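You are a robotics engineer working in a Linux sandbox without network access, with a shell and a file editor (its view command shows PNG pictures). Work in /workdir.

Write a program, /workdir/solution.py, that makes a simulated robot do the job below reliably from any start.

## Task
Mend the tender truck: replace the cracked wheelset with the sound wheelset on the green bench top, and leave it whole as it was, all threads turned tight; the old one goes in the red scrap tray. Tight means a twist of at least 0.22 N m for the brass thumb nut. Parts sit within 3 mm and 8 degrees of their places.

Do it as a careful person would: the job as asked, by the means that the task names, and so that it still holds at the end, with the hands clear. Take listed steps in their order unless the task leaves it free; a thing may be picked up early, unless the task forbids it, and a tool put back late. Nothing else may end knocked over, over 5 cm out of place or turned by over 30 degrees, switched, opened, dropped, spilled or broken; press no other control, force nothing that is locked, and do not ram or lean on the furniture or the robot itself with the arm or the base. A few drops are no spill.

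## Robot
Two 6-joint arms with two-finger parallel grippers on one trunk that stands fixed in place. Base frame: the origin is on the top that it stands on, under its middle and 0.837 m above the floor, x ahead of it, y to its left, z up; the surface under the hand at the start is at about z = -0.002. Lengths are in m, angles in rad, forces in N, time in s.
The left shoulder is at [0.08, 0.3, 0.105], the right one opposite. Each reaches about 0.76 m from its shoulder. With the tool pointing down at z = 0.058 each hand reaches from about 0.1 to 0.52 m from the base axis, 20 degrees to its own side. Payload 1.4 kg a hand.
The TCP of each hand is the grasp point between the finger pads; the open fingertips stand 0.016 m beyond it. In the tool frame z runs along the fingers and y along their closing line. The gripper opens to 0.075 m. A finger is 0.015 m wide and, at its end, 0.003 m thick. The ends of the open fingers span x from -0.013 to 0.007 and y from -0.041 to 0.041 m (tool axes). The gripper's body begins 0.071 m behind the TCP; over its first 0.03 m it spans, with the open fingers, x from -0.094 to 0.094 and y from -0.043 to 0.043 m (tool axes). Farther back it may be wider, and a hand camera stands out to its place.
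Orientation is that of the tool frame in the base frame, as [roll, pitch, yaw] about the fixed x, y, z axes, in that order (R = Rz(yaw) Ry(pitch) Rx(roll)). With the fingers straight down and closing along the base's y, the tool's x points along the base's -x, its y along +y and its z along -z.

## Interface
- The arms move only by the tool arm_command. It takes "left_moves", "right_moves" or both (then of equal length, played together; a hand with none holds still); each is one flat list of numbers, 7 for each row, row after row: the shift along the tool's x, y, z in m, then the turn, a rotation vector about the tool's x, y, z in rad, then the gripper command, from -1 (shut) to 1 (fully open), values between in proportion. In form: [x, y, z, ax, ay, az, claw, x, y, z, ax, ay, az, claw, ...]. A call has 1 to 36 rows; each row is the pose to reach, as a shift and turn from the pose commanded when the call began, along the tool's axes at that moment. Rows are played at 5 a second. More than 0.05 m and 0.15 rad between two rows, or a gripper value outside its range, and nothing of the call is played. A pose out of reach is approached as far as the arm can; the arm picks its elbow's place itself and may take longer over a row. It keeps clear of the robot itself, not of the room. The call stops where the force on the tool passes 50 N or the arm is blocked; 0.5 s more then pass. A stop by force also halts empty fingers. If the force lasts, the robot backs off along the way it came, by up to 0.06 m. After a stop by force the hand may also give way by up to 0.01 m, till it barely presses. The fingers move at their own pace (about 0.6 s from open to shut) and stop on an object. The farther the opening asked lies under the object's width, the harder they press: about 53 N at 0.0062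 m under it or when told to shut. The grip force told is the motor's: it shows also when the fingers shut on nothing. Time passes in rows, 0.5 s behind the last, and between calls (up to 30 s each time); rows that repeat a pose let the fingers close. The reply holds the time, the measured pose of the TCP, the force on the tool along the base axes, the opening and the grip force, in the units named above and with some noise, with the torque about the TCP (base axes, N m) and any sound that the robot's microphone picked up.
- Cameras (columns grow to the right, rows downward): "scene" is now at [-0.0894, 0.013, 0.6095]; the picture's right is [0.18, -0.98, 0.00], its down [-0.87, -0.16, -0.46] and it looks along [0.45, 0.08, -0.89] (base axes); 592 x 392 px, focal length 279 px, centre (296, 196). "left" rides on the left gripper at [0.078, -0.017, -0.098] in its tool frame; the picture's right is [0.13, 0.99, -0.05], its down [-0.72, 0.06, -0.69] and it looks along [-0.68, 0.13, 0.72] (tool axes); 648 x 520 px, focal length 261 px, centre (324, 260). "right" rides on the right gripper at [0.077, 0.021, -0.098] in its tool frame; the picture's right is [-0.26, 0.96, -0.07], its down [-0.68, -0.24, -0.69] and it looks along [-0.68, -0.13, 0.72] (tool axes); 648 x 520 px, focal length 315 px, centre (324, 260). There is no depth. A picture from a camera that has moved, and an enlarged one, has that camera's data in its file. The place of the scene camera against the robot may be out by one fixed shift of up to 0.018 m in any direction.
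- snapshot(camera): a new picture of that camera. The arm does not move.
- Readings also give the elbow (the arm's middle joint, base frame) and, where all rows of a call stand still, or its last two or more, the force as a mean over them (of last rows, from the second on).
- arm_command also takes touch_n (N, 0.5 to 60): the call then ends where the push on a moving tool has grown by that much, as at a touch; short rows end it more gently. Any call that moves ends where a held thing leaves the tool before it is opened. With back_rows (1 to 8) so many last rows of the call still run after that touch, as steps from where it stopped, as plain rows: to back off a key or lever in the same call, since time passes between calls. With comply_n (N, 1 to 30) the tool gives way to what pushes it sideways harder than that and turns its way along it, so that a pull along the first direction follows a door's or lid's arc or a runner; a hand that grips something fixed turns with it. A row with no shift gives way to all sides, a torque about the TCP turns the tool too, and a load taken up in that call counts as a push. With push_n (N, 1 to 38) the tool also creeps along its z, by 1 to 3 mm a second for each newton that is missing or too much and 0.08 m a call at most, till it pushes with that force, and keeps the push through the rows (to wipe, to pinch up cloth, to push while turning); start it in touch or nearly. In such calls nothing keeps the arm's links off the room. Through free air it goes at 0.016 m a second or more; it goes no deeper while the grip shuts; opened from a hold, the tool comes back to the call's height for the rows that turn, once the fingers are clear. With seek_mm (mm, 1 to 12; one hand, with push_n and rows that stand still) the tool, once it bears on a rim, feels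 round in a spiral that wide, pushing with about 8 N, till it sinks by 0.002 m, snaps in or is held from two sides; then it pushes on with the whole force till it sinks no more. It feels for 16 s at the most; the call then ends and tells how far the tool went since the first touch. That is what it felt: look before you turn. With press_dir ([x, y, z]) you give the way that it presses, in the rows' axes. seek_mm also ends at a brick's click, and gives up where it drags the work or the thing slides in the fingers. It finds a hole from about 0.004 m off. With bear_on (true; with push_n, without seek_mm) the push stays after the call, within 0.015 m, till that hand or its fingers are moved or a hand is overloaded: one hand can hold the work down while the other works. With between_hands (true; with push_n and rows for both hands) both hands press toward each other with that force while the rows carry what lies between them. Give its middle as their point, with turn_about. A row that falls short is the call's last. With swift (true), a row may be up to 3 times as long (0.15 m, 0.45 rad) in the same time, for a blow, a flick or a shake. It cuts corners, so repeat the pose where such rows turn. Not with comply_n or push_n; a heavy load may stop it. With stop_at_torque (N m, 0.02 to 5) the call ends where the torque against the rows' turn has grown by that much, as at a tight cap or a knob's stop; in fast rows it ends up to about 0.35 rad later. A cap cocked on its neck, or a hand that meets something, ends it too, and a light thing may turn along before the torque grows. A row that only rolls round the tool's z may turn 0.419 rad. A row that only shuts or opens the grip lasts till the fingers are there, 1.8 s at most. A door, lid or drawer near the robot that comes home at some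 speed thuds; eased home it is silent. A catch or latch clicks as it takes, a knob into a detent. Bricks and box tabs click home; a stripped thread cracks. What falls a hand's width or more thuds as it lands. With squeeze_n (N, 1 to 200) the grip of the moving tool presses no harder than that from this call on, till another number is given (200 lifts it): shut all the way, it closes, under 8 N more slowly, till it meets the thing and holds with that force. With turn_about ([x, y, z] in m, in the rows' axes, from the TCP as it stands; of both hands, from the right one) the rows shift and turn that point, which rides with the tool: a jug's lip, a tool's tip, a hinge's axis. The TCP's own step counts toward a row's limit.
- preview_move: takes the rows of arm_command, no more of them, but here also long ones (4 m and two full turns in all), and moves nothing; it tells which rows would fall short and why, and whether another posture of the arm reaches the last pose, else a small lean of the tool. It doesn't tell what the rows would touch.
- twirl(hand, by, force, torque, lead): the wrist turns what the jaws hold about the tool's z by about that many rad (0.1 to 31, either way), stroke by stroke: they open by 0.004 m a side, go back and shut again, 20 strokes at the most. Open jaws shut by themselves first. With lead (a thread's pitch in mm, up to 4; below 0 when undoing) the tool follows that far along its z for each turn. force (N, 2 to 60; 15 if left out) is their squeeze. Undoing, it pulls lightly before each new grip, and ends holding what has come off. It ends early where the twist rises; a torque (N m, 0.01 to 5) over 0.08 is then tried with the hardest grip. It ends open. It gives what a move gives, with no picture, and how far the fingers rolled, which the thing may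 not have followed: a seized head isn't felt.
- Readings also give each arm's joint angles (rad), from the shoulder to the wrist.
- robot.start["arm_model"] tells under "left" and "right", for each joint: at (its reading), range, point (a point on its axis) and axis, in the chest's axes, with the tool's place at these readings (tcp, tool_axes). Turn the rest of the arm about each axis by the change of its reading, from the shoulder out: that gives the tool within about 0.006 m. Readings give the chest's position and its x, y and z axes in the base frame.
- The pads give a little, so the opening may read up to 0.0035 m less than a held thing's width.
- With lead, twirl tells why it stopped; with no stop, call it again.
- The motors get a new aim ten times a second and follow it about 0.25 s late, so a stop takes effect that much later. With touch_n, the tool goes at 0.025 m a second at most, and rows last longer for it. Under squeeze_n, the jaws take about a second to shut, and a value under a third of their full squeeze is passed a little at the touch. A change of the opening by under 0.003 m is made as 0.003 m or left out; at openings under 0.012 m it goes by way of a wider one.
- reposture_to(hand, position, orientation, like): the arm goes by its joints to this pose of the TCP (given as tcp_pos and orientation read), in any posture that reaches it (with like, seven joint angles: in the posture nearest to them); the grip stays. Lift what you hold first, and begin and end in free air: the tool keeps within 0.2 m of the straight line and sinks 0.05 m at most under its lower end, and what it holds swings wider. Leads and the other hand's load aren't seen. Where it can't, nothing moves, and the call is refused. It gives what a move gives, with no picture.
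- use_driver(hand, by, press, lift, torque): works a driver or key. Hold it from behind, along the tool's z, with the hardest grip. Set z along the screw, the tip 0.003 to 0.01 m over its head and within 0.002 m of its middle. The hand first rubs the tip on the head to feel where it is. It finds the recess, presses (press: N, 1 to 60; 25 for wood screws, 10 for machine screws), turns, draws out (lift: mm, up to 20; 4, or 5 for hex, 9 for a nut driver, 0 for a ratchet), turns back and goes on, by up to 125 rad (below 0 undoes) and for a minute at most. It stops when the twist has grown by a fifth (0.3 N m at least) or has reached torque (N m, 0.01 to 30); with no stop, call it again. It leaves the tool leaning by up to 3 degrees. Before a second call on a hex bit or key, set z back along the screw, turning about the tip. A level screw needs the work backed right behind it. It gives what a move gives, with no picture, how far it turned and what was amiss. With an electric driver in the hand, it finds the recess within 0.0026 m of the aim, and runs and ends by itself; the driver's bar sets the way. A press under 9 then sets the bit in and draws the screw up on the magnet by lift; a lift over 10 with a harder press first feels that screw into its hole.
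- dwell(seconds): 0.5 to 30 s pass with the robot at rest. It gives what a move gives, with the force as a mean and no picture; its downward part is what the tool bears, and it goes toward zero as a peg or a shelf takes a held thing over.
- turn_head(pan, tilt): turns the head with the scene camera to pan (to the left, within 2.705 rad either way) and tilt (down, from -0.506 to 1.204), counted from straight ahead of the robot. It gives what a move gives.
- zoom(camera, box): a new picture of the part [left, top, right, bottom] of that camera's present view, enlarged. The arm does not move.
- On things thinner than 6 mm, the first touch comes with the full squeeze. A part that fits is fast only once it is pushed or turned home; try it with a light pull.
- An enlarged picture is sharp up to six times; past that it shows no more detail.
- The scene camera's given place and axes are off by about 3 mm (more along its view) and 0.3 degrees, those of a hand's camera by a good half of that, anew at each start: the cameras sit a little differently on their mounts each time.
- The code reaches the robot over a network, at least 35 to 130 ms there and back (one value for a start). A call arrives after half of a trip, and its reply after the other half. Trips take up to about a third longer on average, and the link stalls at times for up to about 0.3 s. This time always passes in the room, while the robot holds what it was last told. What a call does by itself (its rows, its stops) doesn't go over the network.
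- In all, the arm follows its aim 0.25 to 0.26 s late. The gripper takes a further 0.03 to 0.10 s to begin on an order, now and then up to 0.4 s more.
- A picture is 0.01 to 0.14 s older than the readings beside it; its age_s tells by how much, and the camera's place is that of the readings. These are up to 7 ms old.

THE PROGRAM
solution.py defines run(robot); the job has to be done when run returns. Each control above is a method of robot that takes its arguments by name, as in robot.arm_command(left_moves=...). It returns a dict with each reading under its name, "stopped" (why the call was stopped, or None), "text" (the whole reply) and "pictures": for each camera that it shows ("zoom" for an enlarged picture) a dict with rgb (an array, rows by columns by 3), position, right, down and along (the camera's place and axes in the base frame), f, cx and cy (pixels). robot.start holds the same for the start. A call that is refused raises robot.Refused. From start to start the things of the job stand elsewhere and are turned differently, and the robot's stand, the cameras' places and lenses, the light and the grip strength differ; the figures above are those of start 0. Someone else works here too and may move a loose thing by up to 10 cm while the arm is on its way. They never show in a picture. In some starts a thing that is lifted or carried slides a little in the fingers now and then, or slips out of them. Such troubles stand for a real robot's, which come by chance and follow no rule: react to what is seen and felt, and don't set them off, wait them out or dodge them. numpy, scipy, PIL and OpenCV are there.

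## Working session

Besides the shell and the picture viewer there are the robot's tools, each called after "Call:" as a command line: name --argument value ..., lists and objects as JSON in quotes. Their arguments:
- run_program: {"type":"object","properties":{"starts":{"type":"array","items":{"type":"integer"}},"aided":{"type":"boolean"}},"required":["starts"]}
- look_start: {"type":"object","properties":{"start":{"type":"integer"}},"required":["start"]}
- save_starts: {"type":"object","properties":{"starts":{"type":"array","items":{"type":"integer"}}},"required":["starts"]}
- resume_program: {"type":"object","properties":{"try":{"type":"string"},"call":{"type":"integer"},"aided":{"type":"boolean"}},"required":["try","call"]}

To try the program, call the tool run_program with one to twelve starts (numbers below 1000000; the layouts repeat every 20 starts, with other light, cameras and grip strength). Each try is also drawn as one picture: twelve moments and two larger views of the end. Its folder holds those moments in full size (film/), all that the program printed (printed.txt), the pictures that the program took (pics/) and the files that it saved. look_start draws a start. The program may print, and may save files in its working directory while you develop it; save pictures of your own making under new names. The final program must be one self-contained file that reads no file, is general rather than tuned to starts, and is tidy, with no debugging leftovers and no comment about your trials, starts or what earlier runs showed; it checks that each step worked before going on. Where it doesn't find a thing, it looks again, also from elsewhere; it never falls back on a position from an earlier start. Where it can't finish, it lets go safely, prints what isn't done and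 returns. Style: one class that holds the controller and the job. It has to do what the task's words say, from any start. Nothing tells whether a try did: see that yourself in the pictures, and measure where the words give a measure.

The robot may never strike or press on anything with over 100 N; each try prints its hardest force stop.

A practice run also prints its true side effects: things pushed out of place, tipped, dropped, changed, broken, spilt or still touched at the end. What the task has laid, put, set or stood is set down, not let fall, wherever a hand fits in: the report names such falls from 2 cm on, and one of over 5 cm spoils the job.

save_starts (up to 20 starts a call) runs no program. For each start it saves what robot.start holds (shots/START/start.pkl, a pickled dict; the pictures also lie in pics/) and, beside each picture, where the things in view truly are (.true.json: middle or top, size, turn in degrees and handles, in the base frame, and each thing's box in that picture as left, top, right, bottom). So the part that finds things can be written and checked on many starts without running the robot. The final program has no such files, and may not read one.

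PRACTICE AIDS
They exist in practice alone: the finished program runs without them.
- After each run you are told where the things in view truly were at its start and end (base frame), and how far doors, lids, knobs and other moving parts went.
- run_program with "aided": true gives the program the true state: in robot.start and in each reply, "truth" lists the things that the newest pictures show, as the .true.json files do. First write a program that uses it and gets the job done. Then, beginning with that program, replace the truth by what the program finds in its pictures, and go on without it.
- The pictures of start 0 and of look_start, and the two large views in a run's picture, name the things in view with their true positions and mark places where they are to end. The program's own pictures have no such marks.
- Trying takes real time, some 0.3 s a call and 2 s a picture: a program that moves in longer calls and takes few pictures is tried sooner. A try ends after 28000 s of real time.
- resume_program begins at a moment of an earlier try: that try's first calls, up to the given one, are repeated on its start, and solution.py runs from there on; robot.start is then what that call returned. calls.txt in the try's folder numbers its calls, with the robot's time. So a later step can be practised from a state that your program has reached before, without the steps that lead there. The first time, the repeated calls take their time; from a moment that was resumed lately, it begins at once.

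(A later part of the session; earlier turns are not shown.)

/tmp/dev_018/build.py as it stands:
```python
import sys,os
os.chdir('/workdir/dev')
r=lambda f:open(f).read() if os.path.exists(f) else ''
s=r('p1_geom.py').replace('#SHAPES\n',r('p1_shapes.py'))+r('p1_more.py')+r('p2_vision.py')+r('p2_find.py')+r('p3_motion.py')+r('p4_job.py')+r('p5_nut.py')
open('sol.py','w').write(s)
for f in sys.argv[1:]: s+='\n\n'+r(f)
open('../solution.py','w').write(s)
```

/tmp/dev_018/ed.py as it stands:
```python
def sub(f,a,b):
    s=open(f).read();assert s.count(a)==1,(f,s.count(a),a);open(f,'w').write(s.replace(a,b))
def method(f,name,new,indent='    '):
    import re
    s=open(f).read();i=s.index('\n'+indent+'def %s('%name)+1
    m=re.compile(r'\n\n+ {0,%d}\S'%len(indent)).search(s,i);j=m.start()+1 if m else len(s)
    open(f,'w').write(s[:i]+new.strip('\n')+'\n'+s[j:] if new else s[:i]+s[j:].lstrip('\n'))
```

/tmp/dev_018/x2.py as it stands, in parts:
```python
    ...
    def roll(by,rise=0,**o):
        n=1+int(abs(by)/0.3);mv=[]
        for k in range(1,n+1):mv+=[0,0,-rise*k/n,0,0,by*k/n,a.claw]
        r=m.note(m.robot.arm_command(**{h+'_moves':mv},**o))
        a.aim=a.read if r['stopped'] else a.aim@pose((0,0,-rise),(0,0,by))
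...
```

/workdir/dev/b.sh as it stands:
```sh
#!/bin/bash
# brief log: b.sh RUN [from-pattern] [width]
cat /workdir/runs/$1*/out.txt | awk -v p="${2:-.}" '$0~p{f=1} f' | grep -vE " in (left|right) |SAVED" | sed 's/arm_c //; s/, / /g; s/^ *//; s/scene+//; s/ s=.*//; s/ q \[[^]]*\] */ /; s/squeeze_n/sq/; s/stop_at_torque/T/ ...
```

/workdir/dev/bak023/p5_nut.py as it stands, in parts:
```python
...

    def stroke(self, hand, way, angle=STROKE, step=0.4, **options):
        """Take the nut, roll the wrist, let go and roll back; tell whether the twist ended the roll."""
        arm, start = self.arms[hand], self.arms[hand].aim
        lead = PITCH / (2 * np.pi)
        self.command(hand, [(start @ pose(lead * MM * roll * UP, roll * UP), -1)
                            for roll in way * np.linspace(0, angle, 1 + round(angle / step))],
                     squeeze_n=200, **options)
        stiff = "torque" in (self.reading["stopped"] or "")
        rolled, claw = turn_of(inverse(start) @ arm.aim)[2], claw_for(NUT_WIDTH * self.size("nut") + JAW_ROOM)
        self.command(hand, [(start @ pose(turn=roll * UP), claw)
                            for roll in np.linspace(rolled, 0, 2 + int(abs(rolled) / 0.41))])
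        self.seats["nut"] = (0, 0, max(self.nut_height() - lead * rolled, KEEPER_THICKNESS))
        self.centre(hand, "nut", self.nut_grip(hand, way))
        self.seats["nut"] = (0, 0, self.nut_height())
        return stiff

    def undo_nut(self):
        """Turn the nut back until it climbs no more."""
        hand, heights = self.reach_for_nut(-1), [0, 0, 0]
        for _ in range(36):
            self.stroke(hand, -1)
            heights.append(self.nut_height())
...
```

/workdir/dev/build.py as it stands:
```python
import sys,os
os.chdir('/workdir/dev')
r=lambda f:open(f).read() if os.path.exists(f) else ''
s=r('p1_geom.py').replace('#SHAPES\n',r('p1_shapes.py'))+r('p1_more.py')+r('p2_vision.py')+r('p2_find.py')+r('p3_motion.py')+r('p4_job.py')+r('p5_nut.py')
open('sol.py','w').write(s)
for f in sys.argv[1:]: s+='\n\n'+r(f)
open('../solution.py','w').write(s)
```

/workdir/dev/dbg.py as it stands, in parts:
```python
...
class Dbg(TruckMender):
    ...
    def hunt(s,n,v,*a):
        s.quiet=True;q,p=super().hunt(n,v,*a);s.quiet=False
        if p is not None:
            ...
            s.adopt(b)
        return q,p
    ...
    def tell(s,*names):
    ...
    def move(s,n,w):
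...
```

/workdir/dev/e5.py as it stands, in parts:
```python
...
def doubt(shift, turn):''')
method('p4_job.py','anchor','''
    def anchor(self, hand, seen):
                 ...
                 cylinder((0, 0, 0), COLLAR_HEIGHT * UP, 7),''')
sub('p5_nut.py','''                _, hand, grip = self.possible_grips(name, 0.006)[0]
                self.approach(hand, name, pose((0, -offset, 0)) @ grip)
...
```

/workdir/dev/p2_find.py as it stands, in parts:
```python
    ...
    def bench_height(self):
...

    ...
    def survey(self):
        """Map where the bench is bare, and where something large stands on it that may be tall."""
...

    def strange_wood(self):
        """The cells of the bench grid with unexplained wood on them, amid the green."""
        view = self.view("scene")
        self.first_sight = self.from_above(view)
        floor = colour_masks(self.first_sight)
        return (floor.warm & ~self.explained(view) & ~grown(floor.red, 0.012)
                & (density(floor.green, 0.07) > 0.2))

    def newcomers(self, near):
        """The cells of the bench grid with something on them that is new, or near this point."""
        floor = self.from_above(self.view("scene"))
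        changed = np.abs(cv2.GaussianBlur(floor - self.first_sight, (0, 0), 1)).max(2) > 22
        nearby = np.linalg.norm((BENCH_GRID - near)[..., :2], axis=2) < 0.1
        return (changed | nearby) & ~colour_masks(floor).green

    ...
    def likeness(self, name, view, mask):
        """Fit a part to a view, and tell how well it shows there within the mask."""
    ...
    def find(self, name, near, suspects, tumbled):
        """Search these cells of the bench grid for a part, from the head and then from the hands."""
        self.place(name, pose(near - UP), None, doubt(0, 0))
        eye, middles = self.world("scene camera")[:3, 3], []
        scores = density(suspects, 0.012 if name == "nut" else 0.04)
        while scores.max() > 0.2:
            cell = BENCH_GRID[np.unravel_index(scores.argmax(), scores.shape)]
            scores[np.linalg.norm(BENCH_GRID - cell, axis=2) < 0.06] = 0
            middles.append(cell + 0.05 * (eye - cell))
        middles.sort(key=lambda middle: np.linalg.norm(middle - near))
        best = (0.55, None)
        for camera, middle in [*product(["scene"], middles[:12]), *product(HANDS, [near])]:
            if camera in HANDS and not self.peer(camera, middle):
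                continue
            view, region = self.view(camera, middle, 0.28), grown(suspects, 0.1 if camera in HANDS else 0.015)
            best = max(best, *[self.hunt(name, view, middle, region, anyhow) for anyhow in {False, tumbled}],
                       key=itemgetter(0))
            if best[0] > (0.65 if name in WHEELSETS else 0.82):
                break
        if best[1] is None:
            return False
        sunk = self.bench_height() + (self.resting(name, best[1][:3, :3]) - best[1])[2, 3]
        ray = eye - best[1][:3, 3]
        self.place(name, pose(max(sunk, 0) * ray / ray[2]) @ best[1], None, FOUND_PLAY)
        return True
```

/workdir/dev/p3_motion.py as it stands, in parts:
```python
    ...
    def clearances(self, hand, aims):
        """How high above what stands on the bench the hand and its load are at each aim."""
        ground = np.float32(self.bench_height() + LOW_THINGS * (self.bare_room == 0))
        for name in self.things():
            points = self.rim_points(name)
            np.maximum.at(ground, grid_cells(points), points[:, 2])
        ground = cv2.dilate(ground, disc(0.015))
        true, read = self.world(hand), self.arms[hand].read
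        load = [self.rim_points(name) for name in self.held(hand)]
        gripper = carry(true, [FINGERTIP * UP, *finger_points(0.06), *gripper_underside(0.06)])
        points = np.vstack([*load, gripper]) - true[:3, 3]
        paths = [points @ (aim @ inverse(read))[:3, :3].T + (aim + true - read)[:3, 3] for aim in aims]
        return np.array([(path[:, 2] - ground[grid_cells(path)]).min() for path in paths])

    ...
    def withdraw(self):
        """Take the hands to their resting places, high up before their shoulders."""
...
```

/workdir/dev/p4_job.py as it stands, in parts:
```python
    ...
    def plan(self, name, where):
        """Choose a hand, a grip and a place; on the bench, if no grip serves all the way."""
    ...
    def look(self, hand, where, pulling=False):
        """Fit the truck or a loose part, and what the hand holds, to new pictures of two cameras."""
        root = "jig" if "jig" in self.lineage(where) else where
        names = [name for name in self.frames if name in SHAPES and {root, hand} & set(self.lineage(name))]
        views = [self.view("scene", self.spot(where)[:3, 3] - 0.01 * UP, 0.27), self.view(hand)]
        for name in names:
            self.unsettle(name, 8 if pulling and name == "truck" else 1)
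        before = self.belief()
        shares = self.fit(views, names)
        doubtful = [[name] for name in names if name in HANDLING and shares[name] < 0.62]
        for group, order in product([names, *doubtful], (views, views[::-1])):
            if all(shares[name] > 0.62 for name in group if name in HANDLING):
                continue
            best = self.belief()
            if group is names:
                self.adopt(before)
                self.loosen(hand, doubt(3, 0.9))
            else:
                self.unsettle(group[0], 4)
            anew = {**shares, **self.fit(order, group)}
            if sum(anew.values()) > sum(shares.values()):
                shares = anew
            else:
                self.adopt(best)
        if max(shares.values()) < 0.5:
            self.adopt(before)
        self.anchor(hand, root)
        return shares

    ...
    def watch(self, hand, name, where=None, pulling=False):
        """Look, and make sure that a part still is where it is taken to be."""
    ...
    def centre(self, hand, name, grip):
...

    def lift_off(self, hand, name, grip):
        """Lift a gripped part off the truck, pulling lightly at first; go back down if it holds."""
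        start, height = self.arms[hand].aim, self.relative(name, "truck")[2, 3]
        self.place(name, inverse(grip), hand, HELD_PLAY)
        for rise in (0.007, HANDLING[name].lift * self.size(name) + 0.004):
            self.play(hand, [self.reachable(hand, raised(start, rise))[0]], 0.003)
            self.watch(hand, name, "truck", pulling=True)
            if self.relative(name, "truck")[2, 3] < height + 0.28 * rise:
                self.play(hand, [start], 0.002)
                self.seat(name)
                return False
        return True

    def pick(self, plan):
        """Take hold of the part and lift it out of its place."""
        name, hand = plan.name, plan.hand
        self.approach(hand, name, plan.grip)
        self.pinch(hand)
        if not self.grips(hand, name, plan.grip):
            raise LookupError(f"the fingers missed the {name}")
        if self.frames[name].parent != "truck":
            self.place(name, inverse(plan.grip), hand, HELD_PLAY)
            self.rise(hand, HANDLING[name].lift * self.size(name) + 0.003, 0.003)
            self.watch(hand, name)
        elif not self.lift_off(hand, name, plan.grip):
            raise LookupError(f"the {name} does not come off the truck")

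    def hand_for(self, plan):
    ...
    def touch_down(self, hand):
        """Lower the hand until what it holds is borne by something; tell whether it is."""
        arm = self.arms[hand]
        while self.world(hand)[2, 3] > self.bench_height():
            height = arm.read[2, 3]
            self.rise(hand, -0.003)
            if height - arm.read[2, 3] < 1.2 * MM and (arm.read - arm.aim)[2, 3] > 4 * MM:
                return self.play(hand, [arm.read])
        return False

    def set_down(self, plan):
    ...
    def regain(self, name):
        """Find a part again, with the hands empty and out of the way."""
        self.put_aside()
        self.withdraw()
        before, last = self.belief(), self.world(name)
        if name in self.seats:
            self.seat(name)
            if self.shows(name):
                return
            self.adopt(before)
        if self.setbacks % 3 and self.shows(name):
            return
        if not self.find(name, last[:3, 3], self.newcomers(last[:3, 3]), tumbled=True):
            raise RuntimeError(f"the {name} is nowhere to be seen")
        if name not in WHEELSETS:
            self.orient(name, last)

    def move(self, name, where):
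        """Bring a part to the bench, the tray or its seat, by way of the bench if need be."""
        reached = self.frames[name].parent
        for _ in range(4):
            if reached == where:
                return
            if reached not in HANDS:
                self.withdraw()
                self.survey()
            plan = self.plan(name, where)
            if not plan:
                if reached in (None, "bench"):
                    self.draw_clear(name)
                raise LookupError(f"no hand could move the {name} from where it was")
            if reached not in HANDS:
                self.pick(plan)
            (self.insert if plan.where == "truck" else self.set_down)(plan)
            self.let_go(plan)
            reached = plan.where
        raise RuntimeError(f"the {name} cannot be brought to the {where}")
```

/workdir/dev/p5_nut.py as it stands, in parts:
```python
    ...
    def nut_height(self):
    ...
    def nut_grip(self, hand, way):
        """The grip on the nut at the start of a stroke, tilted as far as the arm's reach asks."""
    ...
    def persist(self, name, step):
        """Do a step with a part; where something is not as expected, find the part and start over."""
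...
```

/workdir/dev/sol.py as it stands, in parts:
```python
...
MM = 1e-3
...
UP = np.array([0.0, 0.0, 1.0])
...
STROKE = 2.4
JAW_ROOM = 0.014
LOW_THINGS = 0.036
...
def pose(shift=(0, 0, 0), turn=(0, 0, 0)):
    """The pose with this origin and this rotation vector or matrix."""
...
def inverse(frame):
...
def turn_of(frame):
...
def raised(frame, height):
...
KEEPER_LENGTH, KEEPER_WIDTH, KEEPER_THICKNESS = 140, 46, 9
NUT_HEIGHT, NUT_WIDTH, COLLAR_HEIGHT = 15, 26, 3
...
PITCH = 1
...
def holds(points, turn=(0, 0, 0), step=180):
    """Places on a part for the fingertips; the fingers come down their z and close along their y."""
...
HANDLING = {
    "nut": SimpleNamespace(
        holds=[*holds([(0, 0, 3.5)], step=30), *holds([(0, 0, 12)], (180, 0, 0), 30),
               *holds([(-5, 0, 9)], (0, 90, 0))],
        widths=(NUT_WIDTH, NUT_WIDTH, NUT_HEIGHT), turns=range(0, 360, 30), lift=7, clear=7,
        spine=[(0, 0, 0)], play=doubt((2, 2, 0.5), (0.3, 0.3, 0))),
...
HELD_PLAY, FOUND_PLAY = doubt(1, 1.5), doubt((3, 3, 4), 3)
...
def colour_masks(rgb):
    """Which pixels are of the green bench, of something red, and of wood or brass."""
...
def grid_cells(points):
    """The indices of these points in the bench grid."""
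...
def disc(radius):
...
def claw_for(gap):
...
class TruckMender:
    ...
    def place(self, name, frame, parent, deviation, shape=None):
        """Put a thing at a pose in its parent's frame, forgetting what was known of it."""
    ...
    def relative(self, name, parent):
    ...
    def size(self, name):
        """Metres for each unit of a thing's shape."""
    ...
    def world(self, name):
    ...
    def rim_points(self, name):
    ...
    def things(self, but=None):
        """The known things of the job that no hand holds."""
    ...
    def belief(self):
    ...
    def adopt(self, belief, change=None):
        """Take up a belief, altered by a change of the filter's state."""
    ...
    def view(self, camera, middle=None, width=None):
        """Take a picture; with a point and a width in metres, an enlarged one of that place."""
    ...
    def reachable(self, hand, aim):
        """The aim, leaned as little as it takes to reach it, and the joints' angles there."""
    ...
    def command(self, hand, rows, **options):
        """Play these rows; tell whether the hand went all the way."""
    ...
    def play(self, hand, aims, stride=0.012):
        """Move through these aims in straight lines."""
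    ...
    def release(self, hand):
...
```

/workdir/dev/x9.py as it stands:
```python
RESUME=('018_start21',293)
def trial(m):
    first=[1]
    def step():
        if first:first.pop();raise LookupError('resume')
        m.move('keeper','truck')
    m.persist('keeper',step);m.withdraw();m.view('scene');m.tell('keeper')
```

Call:
run_program --starts '[33,30,27,38]' --aided true

```text
start 33: the program ran to its end; ended at 245 s after 163 calls; force stops 0; side effects: the hand isn't clear of tt nut; picture: runs/024_start33/film.png
truly, at the start (base frame, m): sound wheelset middle [0.207, -0.032, 0.051], turned -93.0 degrees; sound wheelset middle [0.253, -0.319, 0.028], turned -63.0 degrees; maple keeper plate middle [0.204, -0.09, 0.062], turned -93.0 degrees; brass thumb nut middle [0.204, -0.09, 0.075], turned -93.0 degrees; cracked wheelset middle [0.2, -0.148, 0.051], turned -93.0 degrees; red scrap tray top [0.223, 0.16, 0.001], turned -81.0 degrees; notched wheelset holder middle [0.254, -0.319, 0.015], turned -63.0 degrees; round smokebox front middle [0.285, -0.446, 0.023], turned -85.0 degrees; tender truck leaflet middle [0.464, -0.151, 0.154], turned -96.0 degrees; red scrap tray middle [0.223, 0.16, 0.011], turned -81.0 degrees; walnut tender truck middle [0.204, -0.09, 0.041], turned -93.0 degrees; brass bell middle [0.038, -0.618, 0.028], turned -99.0 degrees
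truly, at the end (base frame, m): sound wheelset middle [0.207, -0.032, 0.051], turned -93.0 degrees; sound wheelset middle [0.253, -0.319, 0.028], turned -63.0 degrees; maple keeper plate middle [0.204, -0.089, 0.062], turned -93.0 degrees; brass thumb nut middle [0.316, 0.023, 0.005], turned -100.0 degrees; cracked wheelset middle [0.2, -0.147, 0.051], turned -93.0 degrees; red scrap tray top [0.223, 0.16, 0.001], turned -81.0 degrees; walnut tender truck middle [0.204, -0.09, 0.041], turned -93.0 degrees; red scrap tray middle [0.223, 0.16, 0.011], turned -81.0 degrees; tender truck leaflet middle [0.464, -0.151, 0.154], turned -96.0 degrees; notched wheelset holder middle [0.254, -0.319, 0.015], turned -63.0 degrees

start 30: the program ran to its end; ended at 916 s after 844 calls; force stops 1, the hardest at 50 N; side effects: tt frame tipped; tt frame was pushed out of place; tt nut was turned back after it was tightened; picture: runs/024_start30/film.png
truly, at the start (base frame, m): sound wheelset middle [0.345, 0.072, 0.055], turned -86.0 degrees; sound wheelset middle [0.352, -0.251, 0.031], turned -112.0 degrees; maple keeper plate middle [0.35, 0.014, 0.065], turned -86.0 degrees; brass thumb nut middle [0.35, 0.014, 0.078], turned -86.0 degrees; cracked wheelset middle [0.354, -0.044, 0.055], turned -86.0 degrees; red scrap tray top [0.315, 0.256, 0.004], turned -86.0 degrees; notched wheelset holder middle [0.351, -0.252, 0.018], turned -112.0 degrees; red scrap tray middle [0.315, 0.256, 0.013], turned -86.0 degrees; round smokebox front middle [0.398, -0.414, 0.024], turned -32.0 degrees; brass bell middle [0.268, -0.529, 0.028], turned -100.0 degrees; walnut tender truck middle [0.35, 0.014, 0.045], turned -86.0 degrees; tender truck leaflet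 middle [0.611, -0.057, 0.138], turned -88.0 degrees; tall oak dome middle [0.258, -0.585, 0.033], turned -100.0 degrees; long dowel-hole holder middle [0.254, -0.609, 0.009], turned -100.0 degrees; banded locomotive boiler middle [0.452, -0.689, 0.059], turned -92.0 degrees
truly, at the end (base frame, m): sound wheelset middle [0.097, 0.058, 0.045], turned 12.0 degrees; sound wheelset middle [0.352, -0.251, 0.031], turned -112.0 degrees; maple keeper plate middle [0.14, 0.099, 0.041], turned 33.0 degrees; brass thumb nut middle [0.134, 0.111, 0.041], turned -150.0 degrees; cracked wheelset middle [0.196, 0.126, 0.045], turned 19.0 degrees; red scrap tray top [0.315, 0.256, 0.004], turned -86.0 degrees; walnut tender truck middle [0.152, 0.079, 0.041], turned 30.0 degrees; red scrap tray middle [0.315, 0.256, 0.013], turned -86.0 degrees; notched wheelset holder middle [0.351, -0.252, 0.018], turned -112.0 degrees
EXC RuntimeError: there is no getting on with the nut

start 27: the program ran to its end; ended at 244 s after 142 calls; force stops 0; side effects: the hand isn't clear of tt nut; picture: runs/024_start27/film.png
truly, at the start (base frame, m): sound wheelset middle [0.251, 0.06, 0.043], turned -88.0 degrees; sound wheelset middle [0.174, -0.194, 0.022], turned 105.0 degrees; maple keeper plate middle [0.253, 0.007, 0.052], turned -88.0 degrees; brass thumb nut middle [0.253, 0.007, 0.064], turned -88.0 degrees; cracked wheelset middle [0.255, -0.045, 0.043], turned -88.0 degrees; red scrap tray top [0.23, 0.224, -0.002], turned -91.0 degrees; round smokebox front middle [0.373, -0.326, 0.017], turned -102.0 degrees; red scrap tray middle [0.23, 0.224, 0.007], turned -91.0 degrees; tender truck leaflet middle [0.472, -0.045, 0.116], turned -83.0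 degrees; notched wheelset holder middle [0.174, -0.194, 0.01], turned -75.0 degrees; locomotive boiler leaflet middle [0.506, -0.594, 0.116], turned -77.0 degrees; red headlamp middle [0.17, -0.505, 0.019], turned 56.0 degrees; tall oak dome middle [0.13, -0.474, 0.025], turned -38.0 degrees; long dowel-hole holder middle [0.147, -0.488, 0.002], turned -38.0 degrees; walnut tender truck middle [0.253, 0.007, 0.034], turned -88.0 degrees; banded locomotive boiler middle [0.305, -0.621, 0.049], turned -93.0 degrees
truly, at the end (base frame, m): sound wheelset middle [0.25, 0.059, 0.043], turned -88.0 degrees; sound wheelset middle [0.174, -0.194, 0.022], turned 105.0 degrees; maple keeper plate middle [0.253, 0.007, 0.052], turned -88.0 degrees; brass thumb nut middle [0.11, 0.122, 0.001], turned 72.0 degrees; cracked wheelset middle [0.255, -0.045, 0.043], turned -88.0 degrees; red scrap tray middle [0.23, 0.224, 0.007], turned -91.0 degrees; walnut tender truck middle [0.253, 0.007, 0.034], turned -88.0 degrees; round smokebox front middle [0.373, -0.326, 0.017], turned -102.0 degrees; notched wheelset holder middle [0.174, -0.194, 0.01], turned -75.0 degrees; tall oak dome middle [0.13, -0.474, 0.025], turned -38.0 degrees; brass bell middle [0.09, -0.444, 0.02], turned -38.0 degrees; long dowel-hole holder middle [0.147, -0.488, 0.002], turned -38.0 degrees; banded locomotive boiler middle [0.305, -0.621, 0.049], turned -93.0 degrees; tender truck leaflet middle [0.472, -0.045, 0.116], turned -83.0 degrees; locomotive boiler leaflet middle [0.506, -0.594, 0.116], turned -77.0 degrees

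start 38: the program ran to its end; ended at 286 s after 189 calls; force stops 0; side effects: the hand isn't clear of tt nut; picture: runs/024_start38/film.png
truly, at the start (base frame, m): sound wheelset middle [0.334, 0.063, 0.053], turned -84.0 degrees; sound wheelset middle [0.265, -0.187, 0.029], turned -56.0 degrees; maple keeper plate middle [0.341, 0.006, 0.063], turned -84.0 degrees; brass thumb nut middle [0.341, 0.006, 0.076], turned -84.0 degrees; cracked wheelset middle [0.347, -0.052, 0.053], turned -84.0 degrees; red scrap tray top [0.309, 0.253, 0.002], turned -88.0 degrees; red scrap tray middle [0.309, 0.253, 0.012], turned -88.0 degrees; round smokebox front middle [0.484, -0.383, 0.022], turned -33.0 degrees; notched wheelset holder middle [0.265, -0.188, 0.016], turned -56.0 degrees; tender truck leaflet middle [0.585, 0.088, 0.131], turned -71.0 degrees; tall oak dome middle [0.26, -0.525, 0.03], turned -68.0 degrees; long dowel-hole holder middle [0.27, -0.549, 0.007], turned -68.0 degrees; walnut tender truck middle [0.341, 0.006, 0.043], turned -84.0 degrees; red headlamp middle [0.282, -0.579, 0.025], turned 22.0 degrees; banded locomotive boiler middle [0.484, -0.641, 0.056], turned -86.0 degrees
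truly, at the end (base frame, m): sound wheelset middle [0.33, 0.062, 0.052], turned -84.0 degrees; sound wheelset middle [0.265, -0.187, 0.029], turned -56.0 degrees; maple keeper plate middle [0.341, 0.005, 0.063], turned -84.0 degrees; brass thumb nut middle [0.171, -0.118, 0.006], turned -98.0 degrees; cracked wheelset middle [0.343, -0.052, 0.052], turned -84.0 degrees; red scrap tray top [0.309, 0.253, 0.002], turned -88.0 degrees; notched wheelset holder middle [0.265, -0.188, 0.016], turned -56.0 degrees; red scrap tray middle [0.309, 0.253, 0.012], turned -88.0 degrees; walnut tender truck middle [0.34, 0.005, 0.043], turned -84.0 degrees; brass bell middle [0.239, -0.471, 0.026], turned -68.0 degrees; tender truck leaflet middle [0.585, 0.088, 0.131], turned -71.0 degrees; round smokebox front middle [0.484, -0.383, 0.022], turned -33.0 degrees; tall oak dome middle [0.26, -0.525, 0.03], turned -68.0 degrees; long dowel-hole holder middle [0.27, -0.549, 0.007], turned -68.0 degrees
```

```bash
cd /workdir/dev && for s in 33 27 38; do echo == $s; grep -E "PULL" ../runs/024_start$s/out.txt | head -12; done; echo == 30; ./b.sh 024_start30 "STEP undo" 150 | awk '/STEP nut/{c++} c<1' | grep -v "^nut" | tail -42
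```

```text
== 33
    PULL nut 12.7 truck 2.7 [0.1, 0.2, 0.1] true [(0.082, 0), (0.044, 0)]
    PULL nut 12.8 truck 2.4 [0.0, 0.2, 0.4] true [(0.081, 0), (0.043, 0)]
    PULL nut 13.0 truck 2.4 [2.8, 0.0, 0.2] true [(0.082, 3), (0.044, 3)]
    PULL nut 13.6 truck 2.6 [0.4, -0.3, 0.2] true [(0.083, 0), (0.045, 0)]
    PULL nut 13.1 truck 2.2 [0.4, -0.2, 0.4] true [(0.083, 0), (0.044, 0)]
    PULL nut 14.8 truck 3.3 [3.6, -0.2, 0.1] true [(0.085, 3), (0.045, 3)]
    PULL nut 24.4 truck -0.7 [0.2, -0.3, 0.2] true [(0.089, 1), (0.041, 0)]
    PULL nut 27.4 truck -0.5 [0.3, -0.4, 0.1] true [(0.092, 1), (0.041, 0)]
== 27
    PULL nut 13.7 truck 3.0 [1.0, 0.9, -0.0] true [(0.072, 1), (0.037, 1)]
    PULL nut 14.7 truck 1.1 [0.3, 0.9, -0.1] true [(0.07, 1), (0.035, 1)]
    PULL nut 17.0 truck -0.0 [0.3, 0.1, -0.3] true [(0.071, 1), (0.034, 0)]
    PULL nut 20.8 truck -0.1 [0.3, 0.1, -0.2] true [(0.075, 1), (0.034, 0)]
== 38
    PULL nut 12.6 truck 1.0 [2.7, 0.2, 0.1] true [(0.081, 2), (0.044, 2)]
    PULL nut 12.2 truck 0.9 [2.5, 0.1, 0.1] true [(0.081, 2), (0.044, 2)]
    PULL nut 13.9 truck 0.5 [2.6, 0.0, 0.0] true [(0.082, 2), (0.044, 2)]
    PULL nut 13.6 truck 1.5 [3.2, 0.3, 0.1] true [(0.083, 3), (0.045, 3)]
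    PULL nut 15.4 truck 0.8 [3.5, -0.0, 0.1] true [(0.083, 3), (0.044, 3)]
    PULL nut 15.1 truck 1.4 [3.8, 0.1, -0.1] true [(0.084, 4), (0.045, 4)]
    PULL nut 17.9 truck -0.3 [0.2, 0.1, -0.0] true [(0.085, 3), (0.043, 0)]
    PULL nut 21.5 truck -0.1 [0.2, 0.2, -0.1] true [(0.089, 3), (0.043, 0)]
== 30
53 89s r n9 aim[347.2 20.1 94.1]  at [346.2 20.2 97.0] F [5.5 5.1 3.2] gap 42.1 0.1 
fit@55 right jig=0.88 truck=0.71 nut=0.83 keeper=0.91 cracked=0.72 sound=0.74
56 93s r n9 aim[347.2 20.5 92.1]  at [346.2 20.1 92.8] F [-1.6 -1.1 -0.3] gap 42.1 0.1 
fit@58 right jig=0.88 truck=0.70 nut=0.83 keeper=0.93 cracked=0.73 sound=0.74
59 97s r n7 aim[347.2 20.4 92.5] {'sq': 200} at [344.8 21.5 92.4] F [5.3 6.6 3.3] gap 26.5 52.7 
60 99s r n7 aim[347.2 20.5 92.1]  at [346.3 21.4 91.5] F [5.9 5.0 1.4] gap 42.5 0.0 
61 102s r n9 aim[347.6 20.1 93.0]  at [347.0 18.7 91.5] F [-3.0 -3.4 -1.7] gap 42.5 0.1 
fit@63 right jig=0.88 truck=0.70 nut=0.81 keeper=0.90 cracked=0.72 sound=0.75
64 106s r n9 aim[347.1 20.9 94.7]  at [347.0 20.5 94.9] F [-2.6 -1.7 -0.8] gap 42.5 0.1 
fit@66 right jig=0.88 truck=0.70 nut=0.82 keeper=0.91 cracked=0.72 sound=0.73
67 109s r n7 aim[347.1 20.8 95.1] {'sq': 200} at [345.2 21.4 94.9] F [4.3 6.5 2.9] gap 26.9 53.0 
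68 111s r n7 aim[347.1 20.9 94.7]  at [346.7 21.2 94.1] F [5.7 6.0 2.0] gap 42.1 0.0 
69 114s r n9 aim[346.7 20.6 94.7]  at [347.1 20.1 95.7] F [1.4 0.6 -0.2] gap 42.1 0.0 
fit@71 right jig=0.88 truck=0.70 nut=0.84 keeper=0.91 cracked=0.72 sound=0.73
72 118s r n7 aim[346.7 20.5 95.1] {'sq': 200} at [345.0 22.0 95.2] F [5.0 8.0 2.8] gap 26.9 53.1 
73 120s r n7 aim[346.7 20.6 94.7]  at [345.5 21.3 92.8] F [6.3 5.8 1.5] gap 41.7 0.1 
74 122s r n9 aim[346.5 20.5 94.4]  at [346.6 20.6 93.7] F [-1.0 -1.3 -1.4] gap 41.7 0.0 
fit@76 right jig=0.88 truck=0.71 nut=0.83 keeper=0.91 cracked=0.72 sound=0.74
77 126s r n9 aim[346.5 19.8 95.1]  at [345.7 19.6 95.2] F [-1.1 -0.7 -1.4] gap 41.7 0.0 
fit@79 right jig=0.87 truck=0.71 nut=0.84 keeper=0.91 cracked=0.72 sound=0.74
80 130s r n7 aim[346.5 19.8 95.5] {'sq': 200} at [345.4 20.6 95.8] F [4.0 8.1 3.4] gap 26.5 52.7 
81 132s r n7 aim[346.5 19.8 95.1]  at [346.2 19.7 94.5] F [5.3 4.6 0.5] gap 41.7 0.0 
82 135s r n9 aim[346.9 20.1 95.4]  at [346.3 19.2 96.7] F [-3.2 -2.2 -1.6] gap 41.7 0.0 
fit@84 right jig=0.87 truck=0.71 nut=0.81 keeper=0.90 cracked=0.72 sound=0.74
85 138s r n7 aim[346.9 20.1 95.8] {'sq': 200} at [345.1 20.0 97.0] F [4.3 9.6 3.2] gap 27.3 53.1 
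86 141s r n7 aim[346.9 20.1 95.4]  at [347.5 20.4 94.2] F [-4.0 -3.2 -0.9] gap 42.1 0.2 
87 143s r n9 aim[347.1 20.3 94.9]  at [346.4 21.1 96.3] F [-5.8 -5.1 -2.2] gap 42.1 0.0 
fit@89 right jig=0.88 truck=0.71 nut=0.81 keeper=0.90 cracked=0.72 sound=0.75
90 147s r n7 aim[347.1 20.3 95.3] {'sq': 200} at [344.1 21.0 97.6] F [3.7 6.7 5.8] gap 26.1 52.7 
91 149s r n7 aim[347.1 20.3 94.9]  at [347.1 20.2 93.0] F [6.6 6.0 2.6] gap 42.1 0.0 
92 152s r n9 aim[346.5 19.9 95.1]  at [345.3 20.1 95.2] F [-1.2 -1.5 -0.9] gap 42.1 0.0 
fit@94 right jig=0.88 truck=0.72 nut=0.81 keeper=0.91 cracked=0.73 sound=0.74
95 156s r n7 aim[346.5 19.9 95.5] {'sq': 200} at [343.9 20.1 96.1] F [-1.4 0.3 0.0] gap 26.9 52.8 
96 157s r n3 aim[346.5 19.9 102.5]  at [344.1 19.4 97.3] F [0.7 0.1 -1.6] gap 26.9 53.0 
fit@98 right jig=0.80 truck=0.65 nut=0.69 keeper=0.62 cracked=0.63 sound=0.67
PULL nut 16.5 truck 1.2 [2.0 0.5 -0.0] true [(0.085 2) (0.047 2)]
99 159s r n2 aim[346.5 19.9 107.0]  at [345.6 20.4 103.0] F [-1.5 -2.6 -3.6] gap 26.9 53.5 
fit@101 right jig=0.77 truck=0.47 nut=0.17 keeper=0.74 cracked=0.70 sound=0.66
fit@101 right jig=0.85 truck=0.72 nut=0.17 keeper=0.64 cracked=0.68 sound=0.62
fit@101 right+scene jig=0.87 truck=0.60 nut=0.17 keeper=0.84 cracked=0.69 sound=0.66
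fit@101 right nut=0.70
PULL nut 16.9 truck 0.9 [0.2 0.4 -0.0] true [(0.082 0) (0.045 0)]
```

```bash
cd /workdir/dev && cp bak023/p5_nut.py . && python3 - <<'E'
from ed import *
method('p4_job.py','lift_off','''
    def lift_off(self, hand, name, height):
        """Lift a part off the truck from this height on it; go back down if it holds."""
        start = self.arms[hand].aim
        for rise in (0.009, HANDLING[name].lift * self.size(name) + 0.008):
            self.play(hand, [self.reachable(hand, raised(start, rise))[0]], 0.003)
            self.watch(hand, name, "truck", pulling=True)
            if self.relative(name, "truck")[2, 3] < height + 0.7 * (rise - 0.006):
                self.play(hand, [start], 0.002)
                self.release(hand)
                raise LookupError(f"the {name} does not come off the truck")
''')
sub('p4_job.py','''        if self.frames[name].parent != "truck":
            self.place(name, inverse(plan.grip), hand, HELD_PLAY)
            self.rise(hand, HANDLING[name].lift * self.size(name) + 0.003, 0.003)
            self.watch(hand, name)
        elif not self.lift_off(hand, name, plan.grip):
            raise LookupError(f"the {name} does not come off the truck")
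''','''        source = self.frames[name]
        self.place(name, inverse(plan.grip), hand, HELD_PLAY)
        if source.parent == "truck":
            self.lift_off(hand, name, source.pose[2, 3])
        else:
            self.rise(hand, HANDLING[name].lift * self.size(name) + 0.003, 0.003)
            self.watch(hand, name)
''')
method('p5_nut.py','stroke','''
    def stroke(self, hand, way, angle=STROKE, step=0.4, **options):
        """Take the nut, roll the wrist, let go and roll back; tell whether the twist ended the roll.

        High on the stud the nut may be loose: there the hand bears down on it a little.
        """
        arm, start = self.arms[hand], self.arms[hand].aim
        lead = PITCH / (2 * np.pi)
        feed = 0.004 if self.nut_height() > KEEPER_THICKNESS + 4.2 * PITCH else way * angle * lead * MM
        self.command(hand, [(start @ pose(share * feed * UP, share * way * angle * UP), -1)
                            for share in np.linspace(0, 1, 1 + round(angle / step))],
                     squeeze_n=200, **options)
        stiff = "torque" in (self.reading["stopped"] or "")
        rolled, claw = turn_of(inverse(start) @ arm.aim)[2], claw_for(NUT_WIDTH * self.size("nut") + JAW_ROOM)
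        back = [start @ pose(turn=roll * UP) for roll in np.linspace(rolled, 0, 2 + int(abs(rolled) / 0.41))]
        self.command(hand, [(arm.read, -1)] * 2 + [(aim, claw) for aim in (arm.read, *back)])
        self.seats["nut"] = (0, 0, max(self.nut_height() - lead * rolled, KEEPER_THICKNESS))
        self.centre(hand, "nut", self.nut_grip(hand, way))
        self.seats["nut"] = (0, 0, self.nut_height())
        return stiff
''')
E
cat t14.py; cat replay.py; ls ../runs/023_start33 | grep -E "state|_h" | head -40
```

```text
exec(open('/workdir/dev/replay.py').read())
Dbg.DRAW=False;log=lambda *a:None;ims=[]
for s,st,name,calls in ((25,151,'nut',[157]),(2,146,'nut',[152]),(19,158,'nut',[164]),(19,741,'nut',[747]),(36,149,'nut',[155]),(24,156,'nut',[162]),(25,273,'spare',[279,282]),(19,337,'spare',[342,346]),(25,350,'keeper',[356,358]),(23,241,'keeper',[247,249]),(23,197,'keeper',[203]),(31,306,'keeper',[312]),(28,210,'keeper',[216]),(36,287,'keeper',[293,296,297]),(36,301,'keeper',[306,307,309])):
  run='018_start%d'%s;T=load(run)
  for n in calls:
    m=state(run,st);last=m.world(name)[:3,3];m.place(name,pose(-UP),None,doubt(0,0));m.first_sight=m.from_above(view(m,T,10));view(m,T,calls[0]-1);S=m.newcomers(last)
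    v=view(m,T,n);mid=m.points_at(v,np.array([296.,196]),.03)
    t=time.time();q,b=m.hunt(name,v,mid,grown(S,.015),True);m.place(name,b if q else pose(),None,FOUND_PLAY);W=m.spot(name,(0,0,4.5));x=''
    if name=='nut':
        for F in [m.spot(name,(0,0,9),u)@pose(-9*m.size(name)*UP) for u in((0,0,0),(np.pi,0,0))]:
            B=m.belief();m.place(name,F,None,FOUND_PLAY*.5);x+=' up%.1f:%.2f'%(F[2,2],m.fit([v],[name])[name]);m.adopt(B)
    print(s,n,name,'%.2f %.0fs'%(q,time.time()-t),mm(W[:3,3]),dg(np.arccos(W[2,2])),[(t['centre'],t['tilt']) for t in m.robot.truth if ' '+name in t['name'] and 'centre' in t],x)
    ims.append(m.draw(v,[name],.75))
ims=[cv2.resize(i,(370,245)) for i in ims[:1]+ims[6:]]
while len(ims)%4:ims.append(ims[0]*0)
cv2.imwrite('/tmp/a.png',np.vstack([np.hstack(ims[i:i+4]) for i in range(0,len(ims),4)]))
# offline access to a run: load(run) -> tape with pictures; state(run,n) -> Dbg object; view(m,tape,n)
import pickle,glob,os,sys
os.makedirs('/tmp/rp',exist_ok=True);os.chdir('/tmp/rp')
exec(open('/workdir/dev/sol.py').read());exec(open('/workdir/dev/dbg.py').read())
def log(*a):print(*a)
def load(run):
    d=sorted(glob.glob('/workdir/runs/%s*'%run))[0];tape=pickle.load(open(d+'/tape.pkl','rb'))
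    files=[f for f in sorted(glob.glob(d+'/pics/*.png'),key=lambda f:int(os.path.basename(f).split('_')[0])) if '/000_' not in f]
    k=0 if os.path.exists(d+'/pics/000_scene.png') else len(tape[0][2]['pictures'])
    for i,(n,a,r) in enumerate(tape):
        for c,p in r['pictures'].items():
            if i==0:p['file']=d+'/pics/000_%s.png'%c
            elif k<len(files):p['file']=files[k];k+=1
    return tape
def pic(p):
    return {**p,'rgb':cv2.imread(p['file'])[...,::-1].copy()}
class Fake:
    Refused=Exception;n=0;truth=None
    def zoom(s,**k):return {'pictures':{'zoom':s.p}}
    def preview_move(s,**k):s.n+=1;return {'text':''}
    def snapshot(s,camera):return {'pictures':{camera:s.p}}
def state(run,n):
    d=sorted(glob.glob('/workdir/runs/%s*'%run))[0]
    m=Dbg.__new__(Dbg);vars(m).update(pickle.load(open(d+'/state%d.pkl'%n,'rb')));m.robot=Fake();upgrade(m)
    for k,f in m.frames.items():
        if k in SHAPES:f.shape=SHAPES[k]
    return m
def fresh(tape):
    F=Fake();r=tape[0][2];F.start={**r,'pictures':{c:pic(p) for c,p in r['pictures'].items()}};return Dbg(F)
def view(m,tape,n,off=0):
    for j in range(n-off,-1,-1):
        if 'left_tcp_pos' in tape[j][2]:
            if m.reading is not tape[j][2]: m.note(tape[j][2])
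            break
    name,a,r=tape[n-off];m.robot.p=pic(list(r['pictures'].values())[0]);m.robot.n=n;m.robot.truth=r.get('truth')
    return m.view(a['camera'])
f014_h.jpg
f130_h.jpg
f131_h.jpg
f132_h.jpg
f133_h.jpg
f134_h.jpg
f135_h.jpg
f136_h.jpg
f137_h.jpg
f138_h.jpg
f139_h.jpg
f140_h.jpg
f141_h.jpg
f143_h.jpg
f146_h.jpg
f188_h.jpg
f189_h.jpg
f190_h.jpg
f191_h.jpg
f192_h.jpg
f193_h.jpg
f194_h.jpg
f195_h.jpg
f196_h.jpg
f197_h.jpg
f199_h.jpg
f201_h.jpg
f231_h.jpg
f232_h.jpg
f233_h.jpg
f234_h.jpg
f235_h.jpg
f236_h.jpg
f304_h.jpg
f305_h.jpg
f306_h.jpg
f307_h.jpg
f330_h.jpg
f331_h.jpg
f332_h.jpg
```

```bash
cd /workdir/dev && ls ../runs/023_start33 | grep state | tr '\n' ' '; python3 - <<'E'
from ed import *
sub('p5_nut.py','''        self.command(hand, [(arm.read, -1)] * 2 + [(aim, claw) for aim in (arm.read, *back)])
''','''        self.play(hand, [arm.read])
        self.command(hand, [(aim, claw) for aim in (arm.aim, *back)])
''')
sub('p3_motion.py','''        ground = np.float32(self.bench_height() + LOW_THINGS * (self.bare_room == 0))
        for name in self.things():
            points = self.rim_points(name)
            np.maximum.at(ground, grid_cells(points), points[:, 2])
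        ground = cv2.dilate(ground, disc(0.015))
        true, read = self.world(hand), self.arms[hand].read
''','''        ground, true, read = self.ground(), self.world(hand), self.arms[hand].read
''')
sub('p2_find.py','''    def strange_wood(self):''','''    def ground(self, but=None):
        """The height of what stands on, or close by, each cell of the bench grid."""
        heights = np.float32(self.bench_height() + LOW_THINGS * (self.bare_room == 0))
        for name in self.things(but):
            points = self.rim_points(name)
            np.maximum.at(heights, grid_cells(points), points[:, 2])
        return cv2.dilate(heights, disc(0.015))

    def strange_wood(self):''')
sub('p2_find.py','return (changed | nearby) & ~colour_masks(floor).green','return (changed | nearby) & ~colour_masks(floor).green & ~self.tall')
sub('p2_find.py','''        before = self.belief()

        def assess(guess):
            for _ in range(2):
                self.place(name, guess, None, play)
                share, guess = self.likeness(name, view, mask), self.world(name)
                self.adopt(before)
            return share, guess
''','''        before, ground = self.belief(), self.ground(name)

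        def assess(guess):
            for _ in range(2):
                self.place(name, guess, None, play)
                share, guess, rim = self.likeness(name, view, mask), self.world(name), self.rim_points(name)
                self.adopt(before)
            afloat = (rim[:, 2] - ground[grid_cells(rim)]).min()
            return share - 10 * max(afloat - 0.003, 0), guess
''')
sub('p2_find.py','''            best = max(best, *[self.hunt(name, view, middle, region, anyhow) for anyhow in {False, tumbled}],
                       key=itemgetter(0))
''','''            for anyhow in {False, tumbled}:
                merit, guess = self.hunt(name, view, middle, region, anyhow)
                best = max(best, (merit - 0.4 * anyhow * np.linalg.norm(middle - near), guess), key=itemgetter(0))
''')
sub('p4_job.py','''        if not self.find(name, last[:3, 3]''','''        self.survey()
        if not self.find(name, last[:3, 3]''')
open('x9.py','w').write('''RESUME=('023_start33',126)
def trial(m):
    first=[1]
    def step():
        if first:first.pop();raise LookupError('resume')
        m.move('nut','bench');m.move('nut','truck')
    m.persist('nut',step);m.withdraw();m.view('scene');m.tell('nut')
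''')
E
python3 build.py dbg.py x9.py
```

```text
state125.pkl state182.pkl state22.pkl state227.pkl state251.pkl state269.pkl state300.pkl state325.pkl state350.pkl state360.pkl state368.pkl state371.pkl 
```

```bash
cd /workdir/dev && sed -i "s/126/125/" x9.py && python3 build.py dbg.py x9.py; sed -n 124,127p ../runs/023_start33/calls.txt | cut -c1-100
```

```text
124 206.9 s zoom
125 207.1 s snapshot
126 215.7 s arm_command
127 215.9 s zoom
```

Call:
resume_program --try "023_start33" --call 125 --aided true

```text
start 33: the program ran to its end; ended at 2053 s after 723 calls; force stops 1, the hardest at 63 N; side effects: truck leaflet is still touched; picture: runs/025_start33/film.png
truly, at the start (base frame, m): sound wheelset middle [0.207, -0.032, 0.051], turned -93.0 degrees; sound wheelset middle [0.253, -0.319, 0.028], turned -63.0 degrees; maple keeper plate middle [0.204, -0.09, 0.062], turned -93.0 degrees; brass thumb nut middle [0.204, -0.09, 0.075], turned -93.0 degrees; cracked wheelset middle [0.2, -0.148, 0.051], turned -93.0 degrees; red scrap tray top [0.223, 0.16, 0.001], turned -81.0 degrees; notched wheelset holder middle [0.254, -0.319, 0.015], turned -63.0 degrees; round smokebox front middle [0.285, -0.446, 0.023], turned -85.0 degrees; tender truck leaflet middle [0.464, -0.151, 0.154], turned -96.0 degrees; red scrap tray middle [0.223, 0.16, 0.011], turned -81.0 degrees; walnut tender truck middle [0.204, -0.09, 0.041], turned -93.0 degrees; brass bell middle [0.038, -0.618, 0.028], turned -99.0 degrees
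truly, at the end (base frame, m): sound wheelset middle [0.212, -0.033, 0.051], turned -93.0 degrees; sound wheelset middle [0.253, -0.319, 0.028], turned -63.0 degrees; maple keeper plate middle [0.204, -0.091, 0.062], turned -93.0 degrees; brass thumb nut middle [0.206, -0.1, 0.082], turned 33.0 degrees; cracked wheelset middle [0.202, -0.148, 0.051], turned -93.0 degrees; red scrap tray top [0.223, 0.16, 0.001], turned -81.0 degrees; round smokebox front middle [0.285, -0.446, 0.023], turned -85.0 degrees; notched wheelset holder middle [0.254, -0.319, 0.015], turned -63.0 degrees; tender truck leaflet middle [0.53, -0.149, 0.154], turned -93.0 degrees; red scrap tray middle [0.223, 0.16, 0.011], turned -81.0 degrees; walnut tender truck middle [0.204, -0.091, 0.041], turned -93.0 degrees; locomotive boiler leaflet middle [0.473, -0.795, 0.154], turned -93.0 degrees
EXC RuntimeError: there is no getting on with the nut
```

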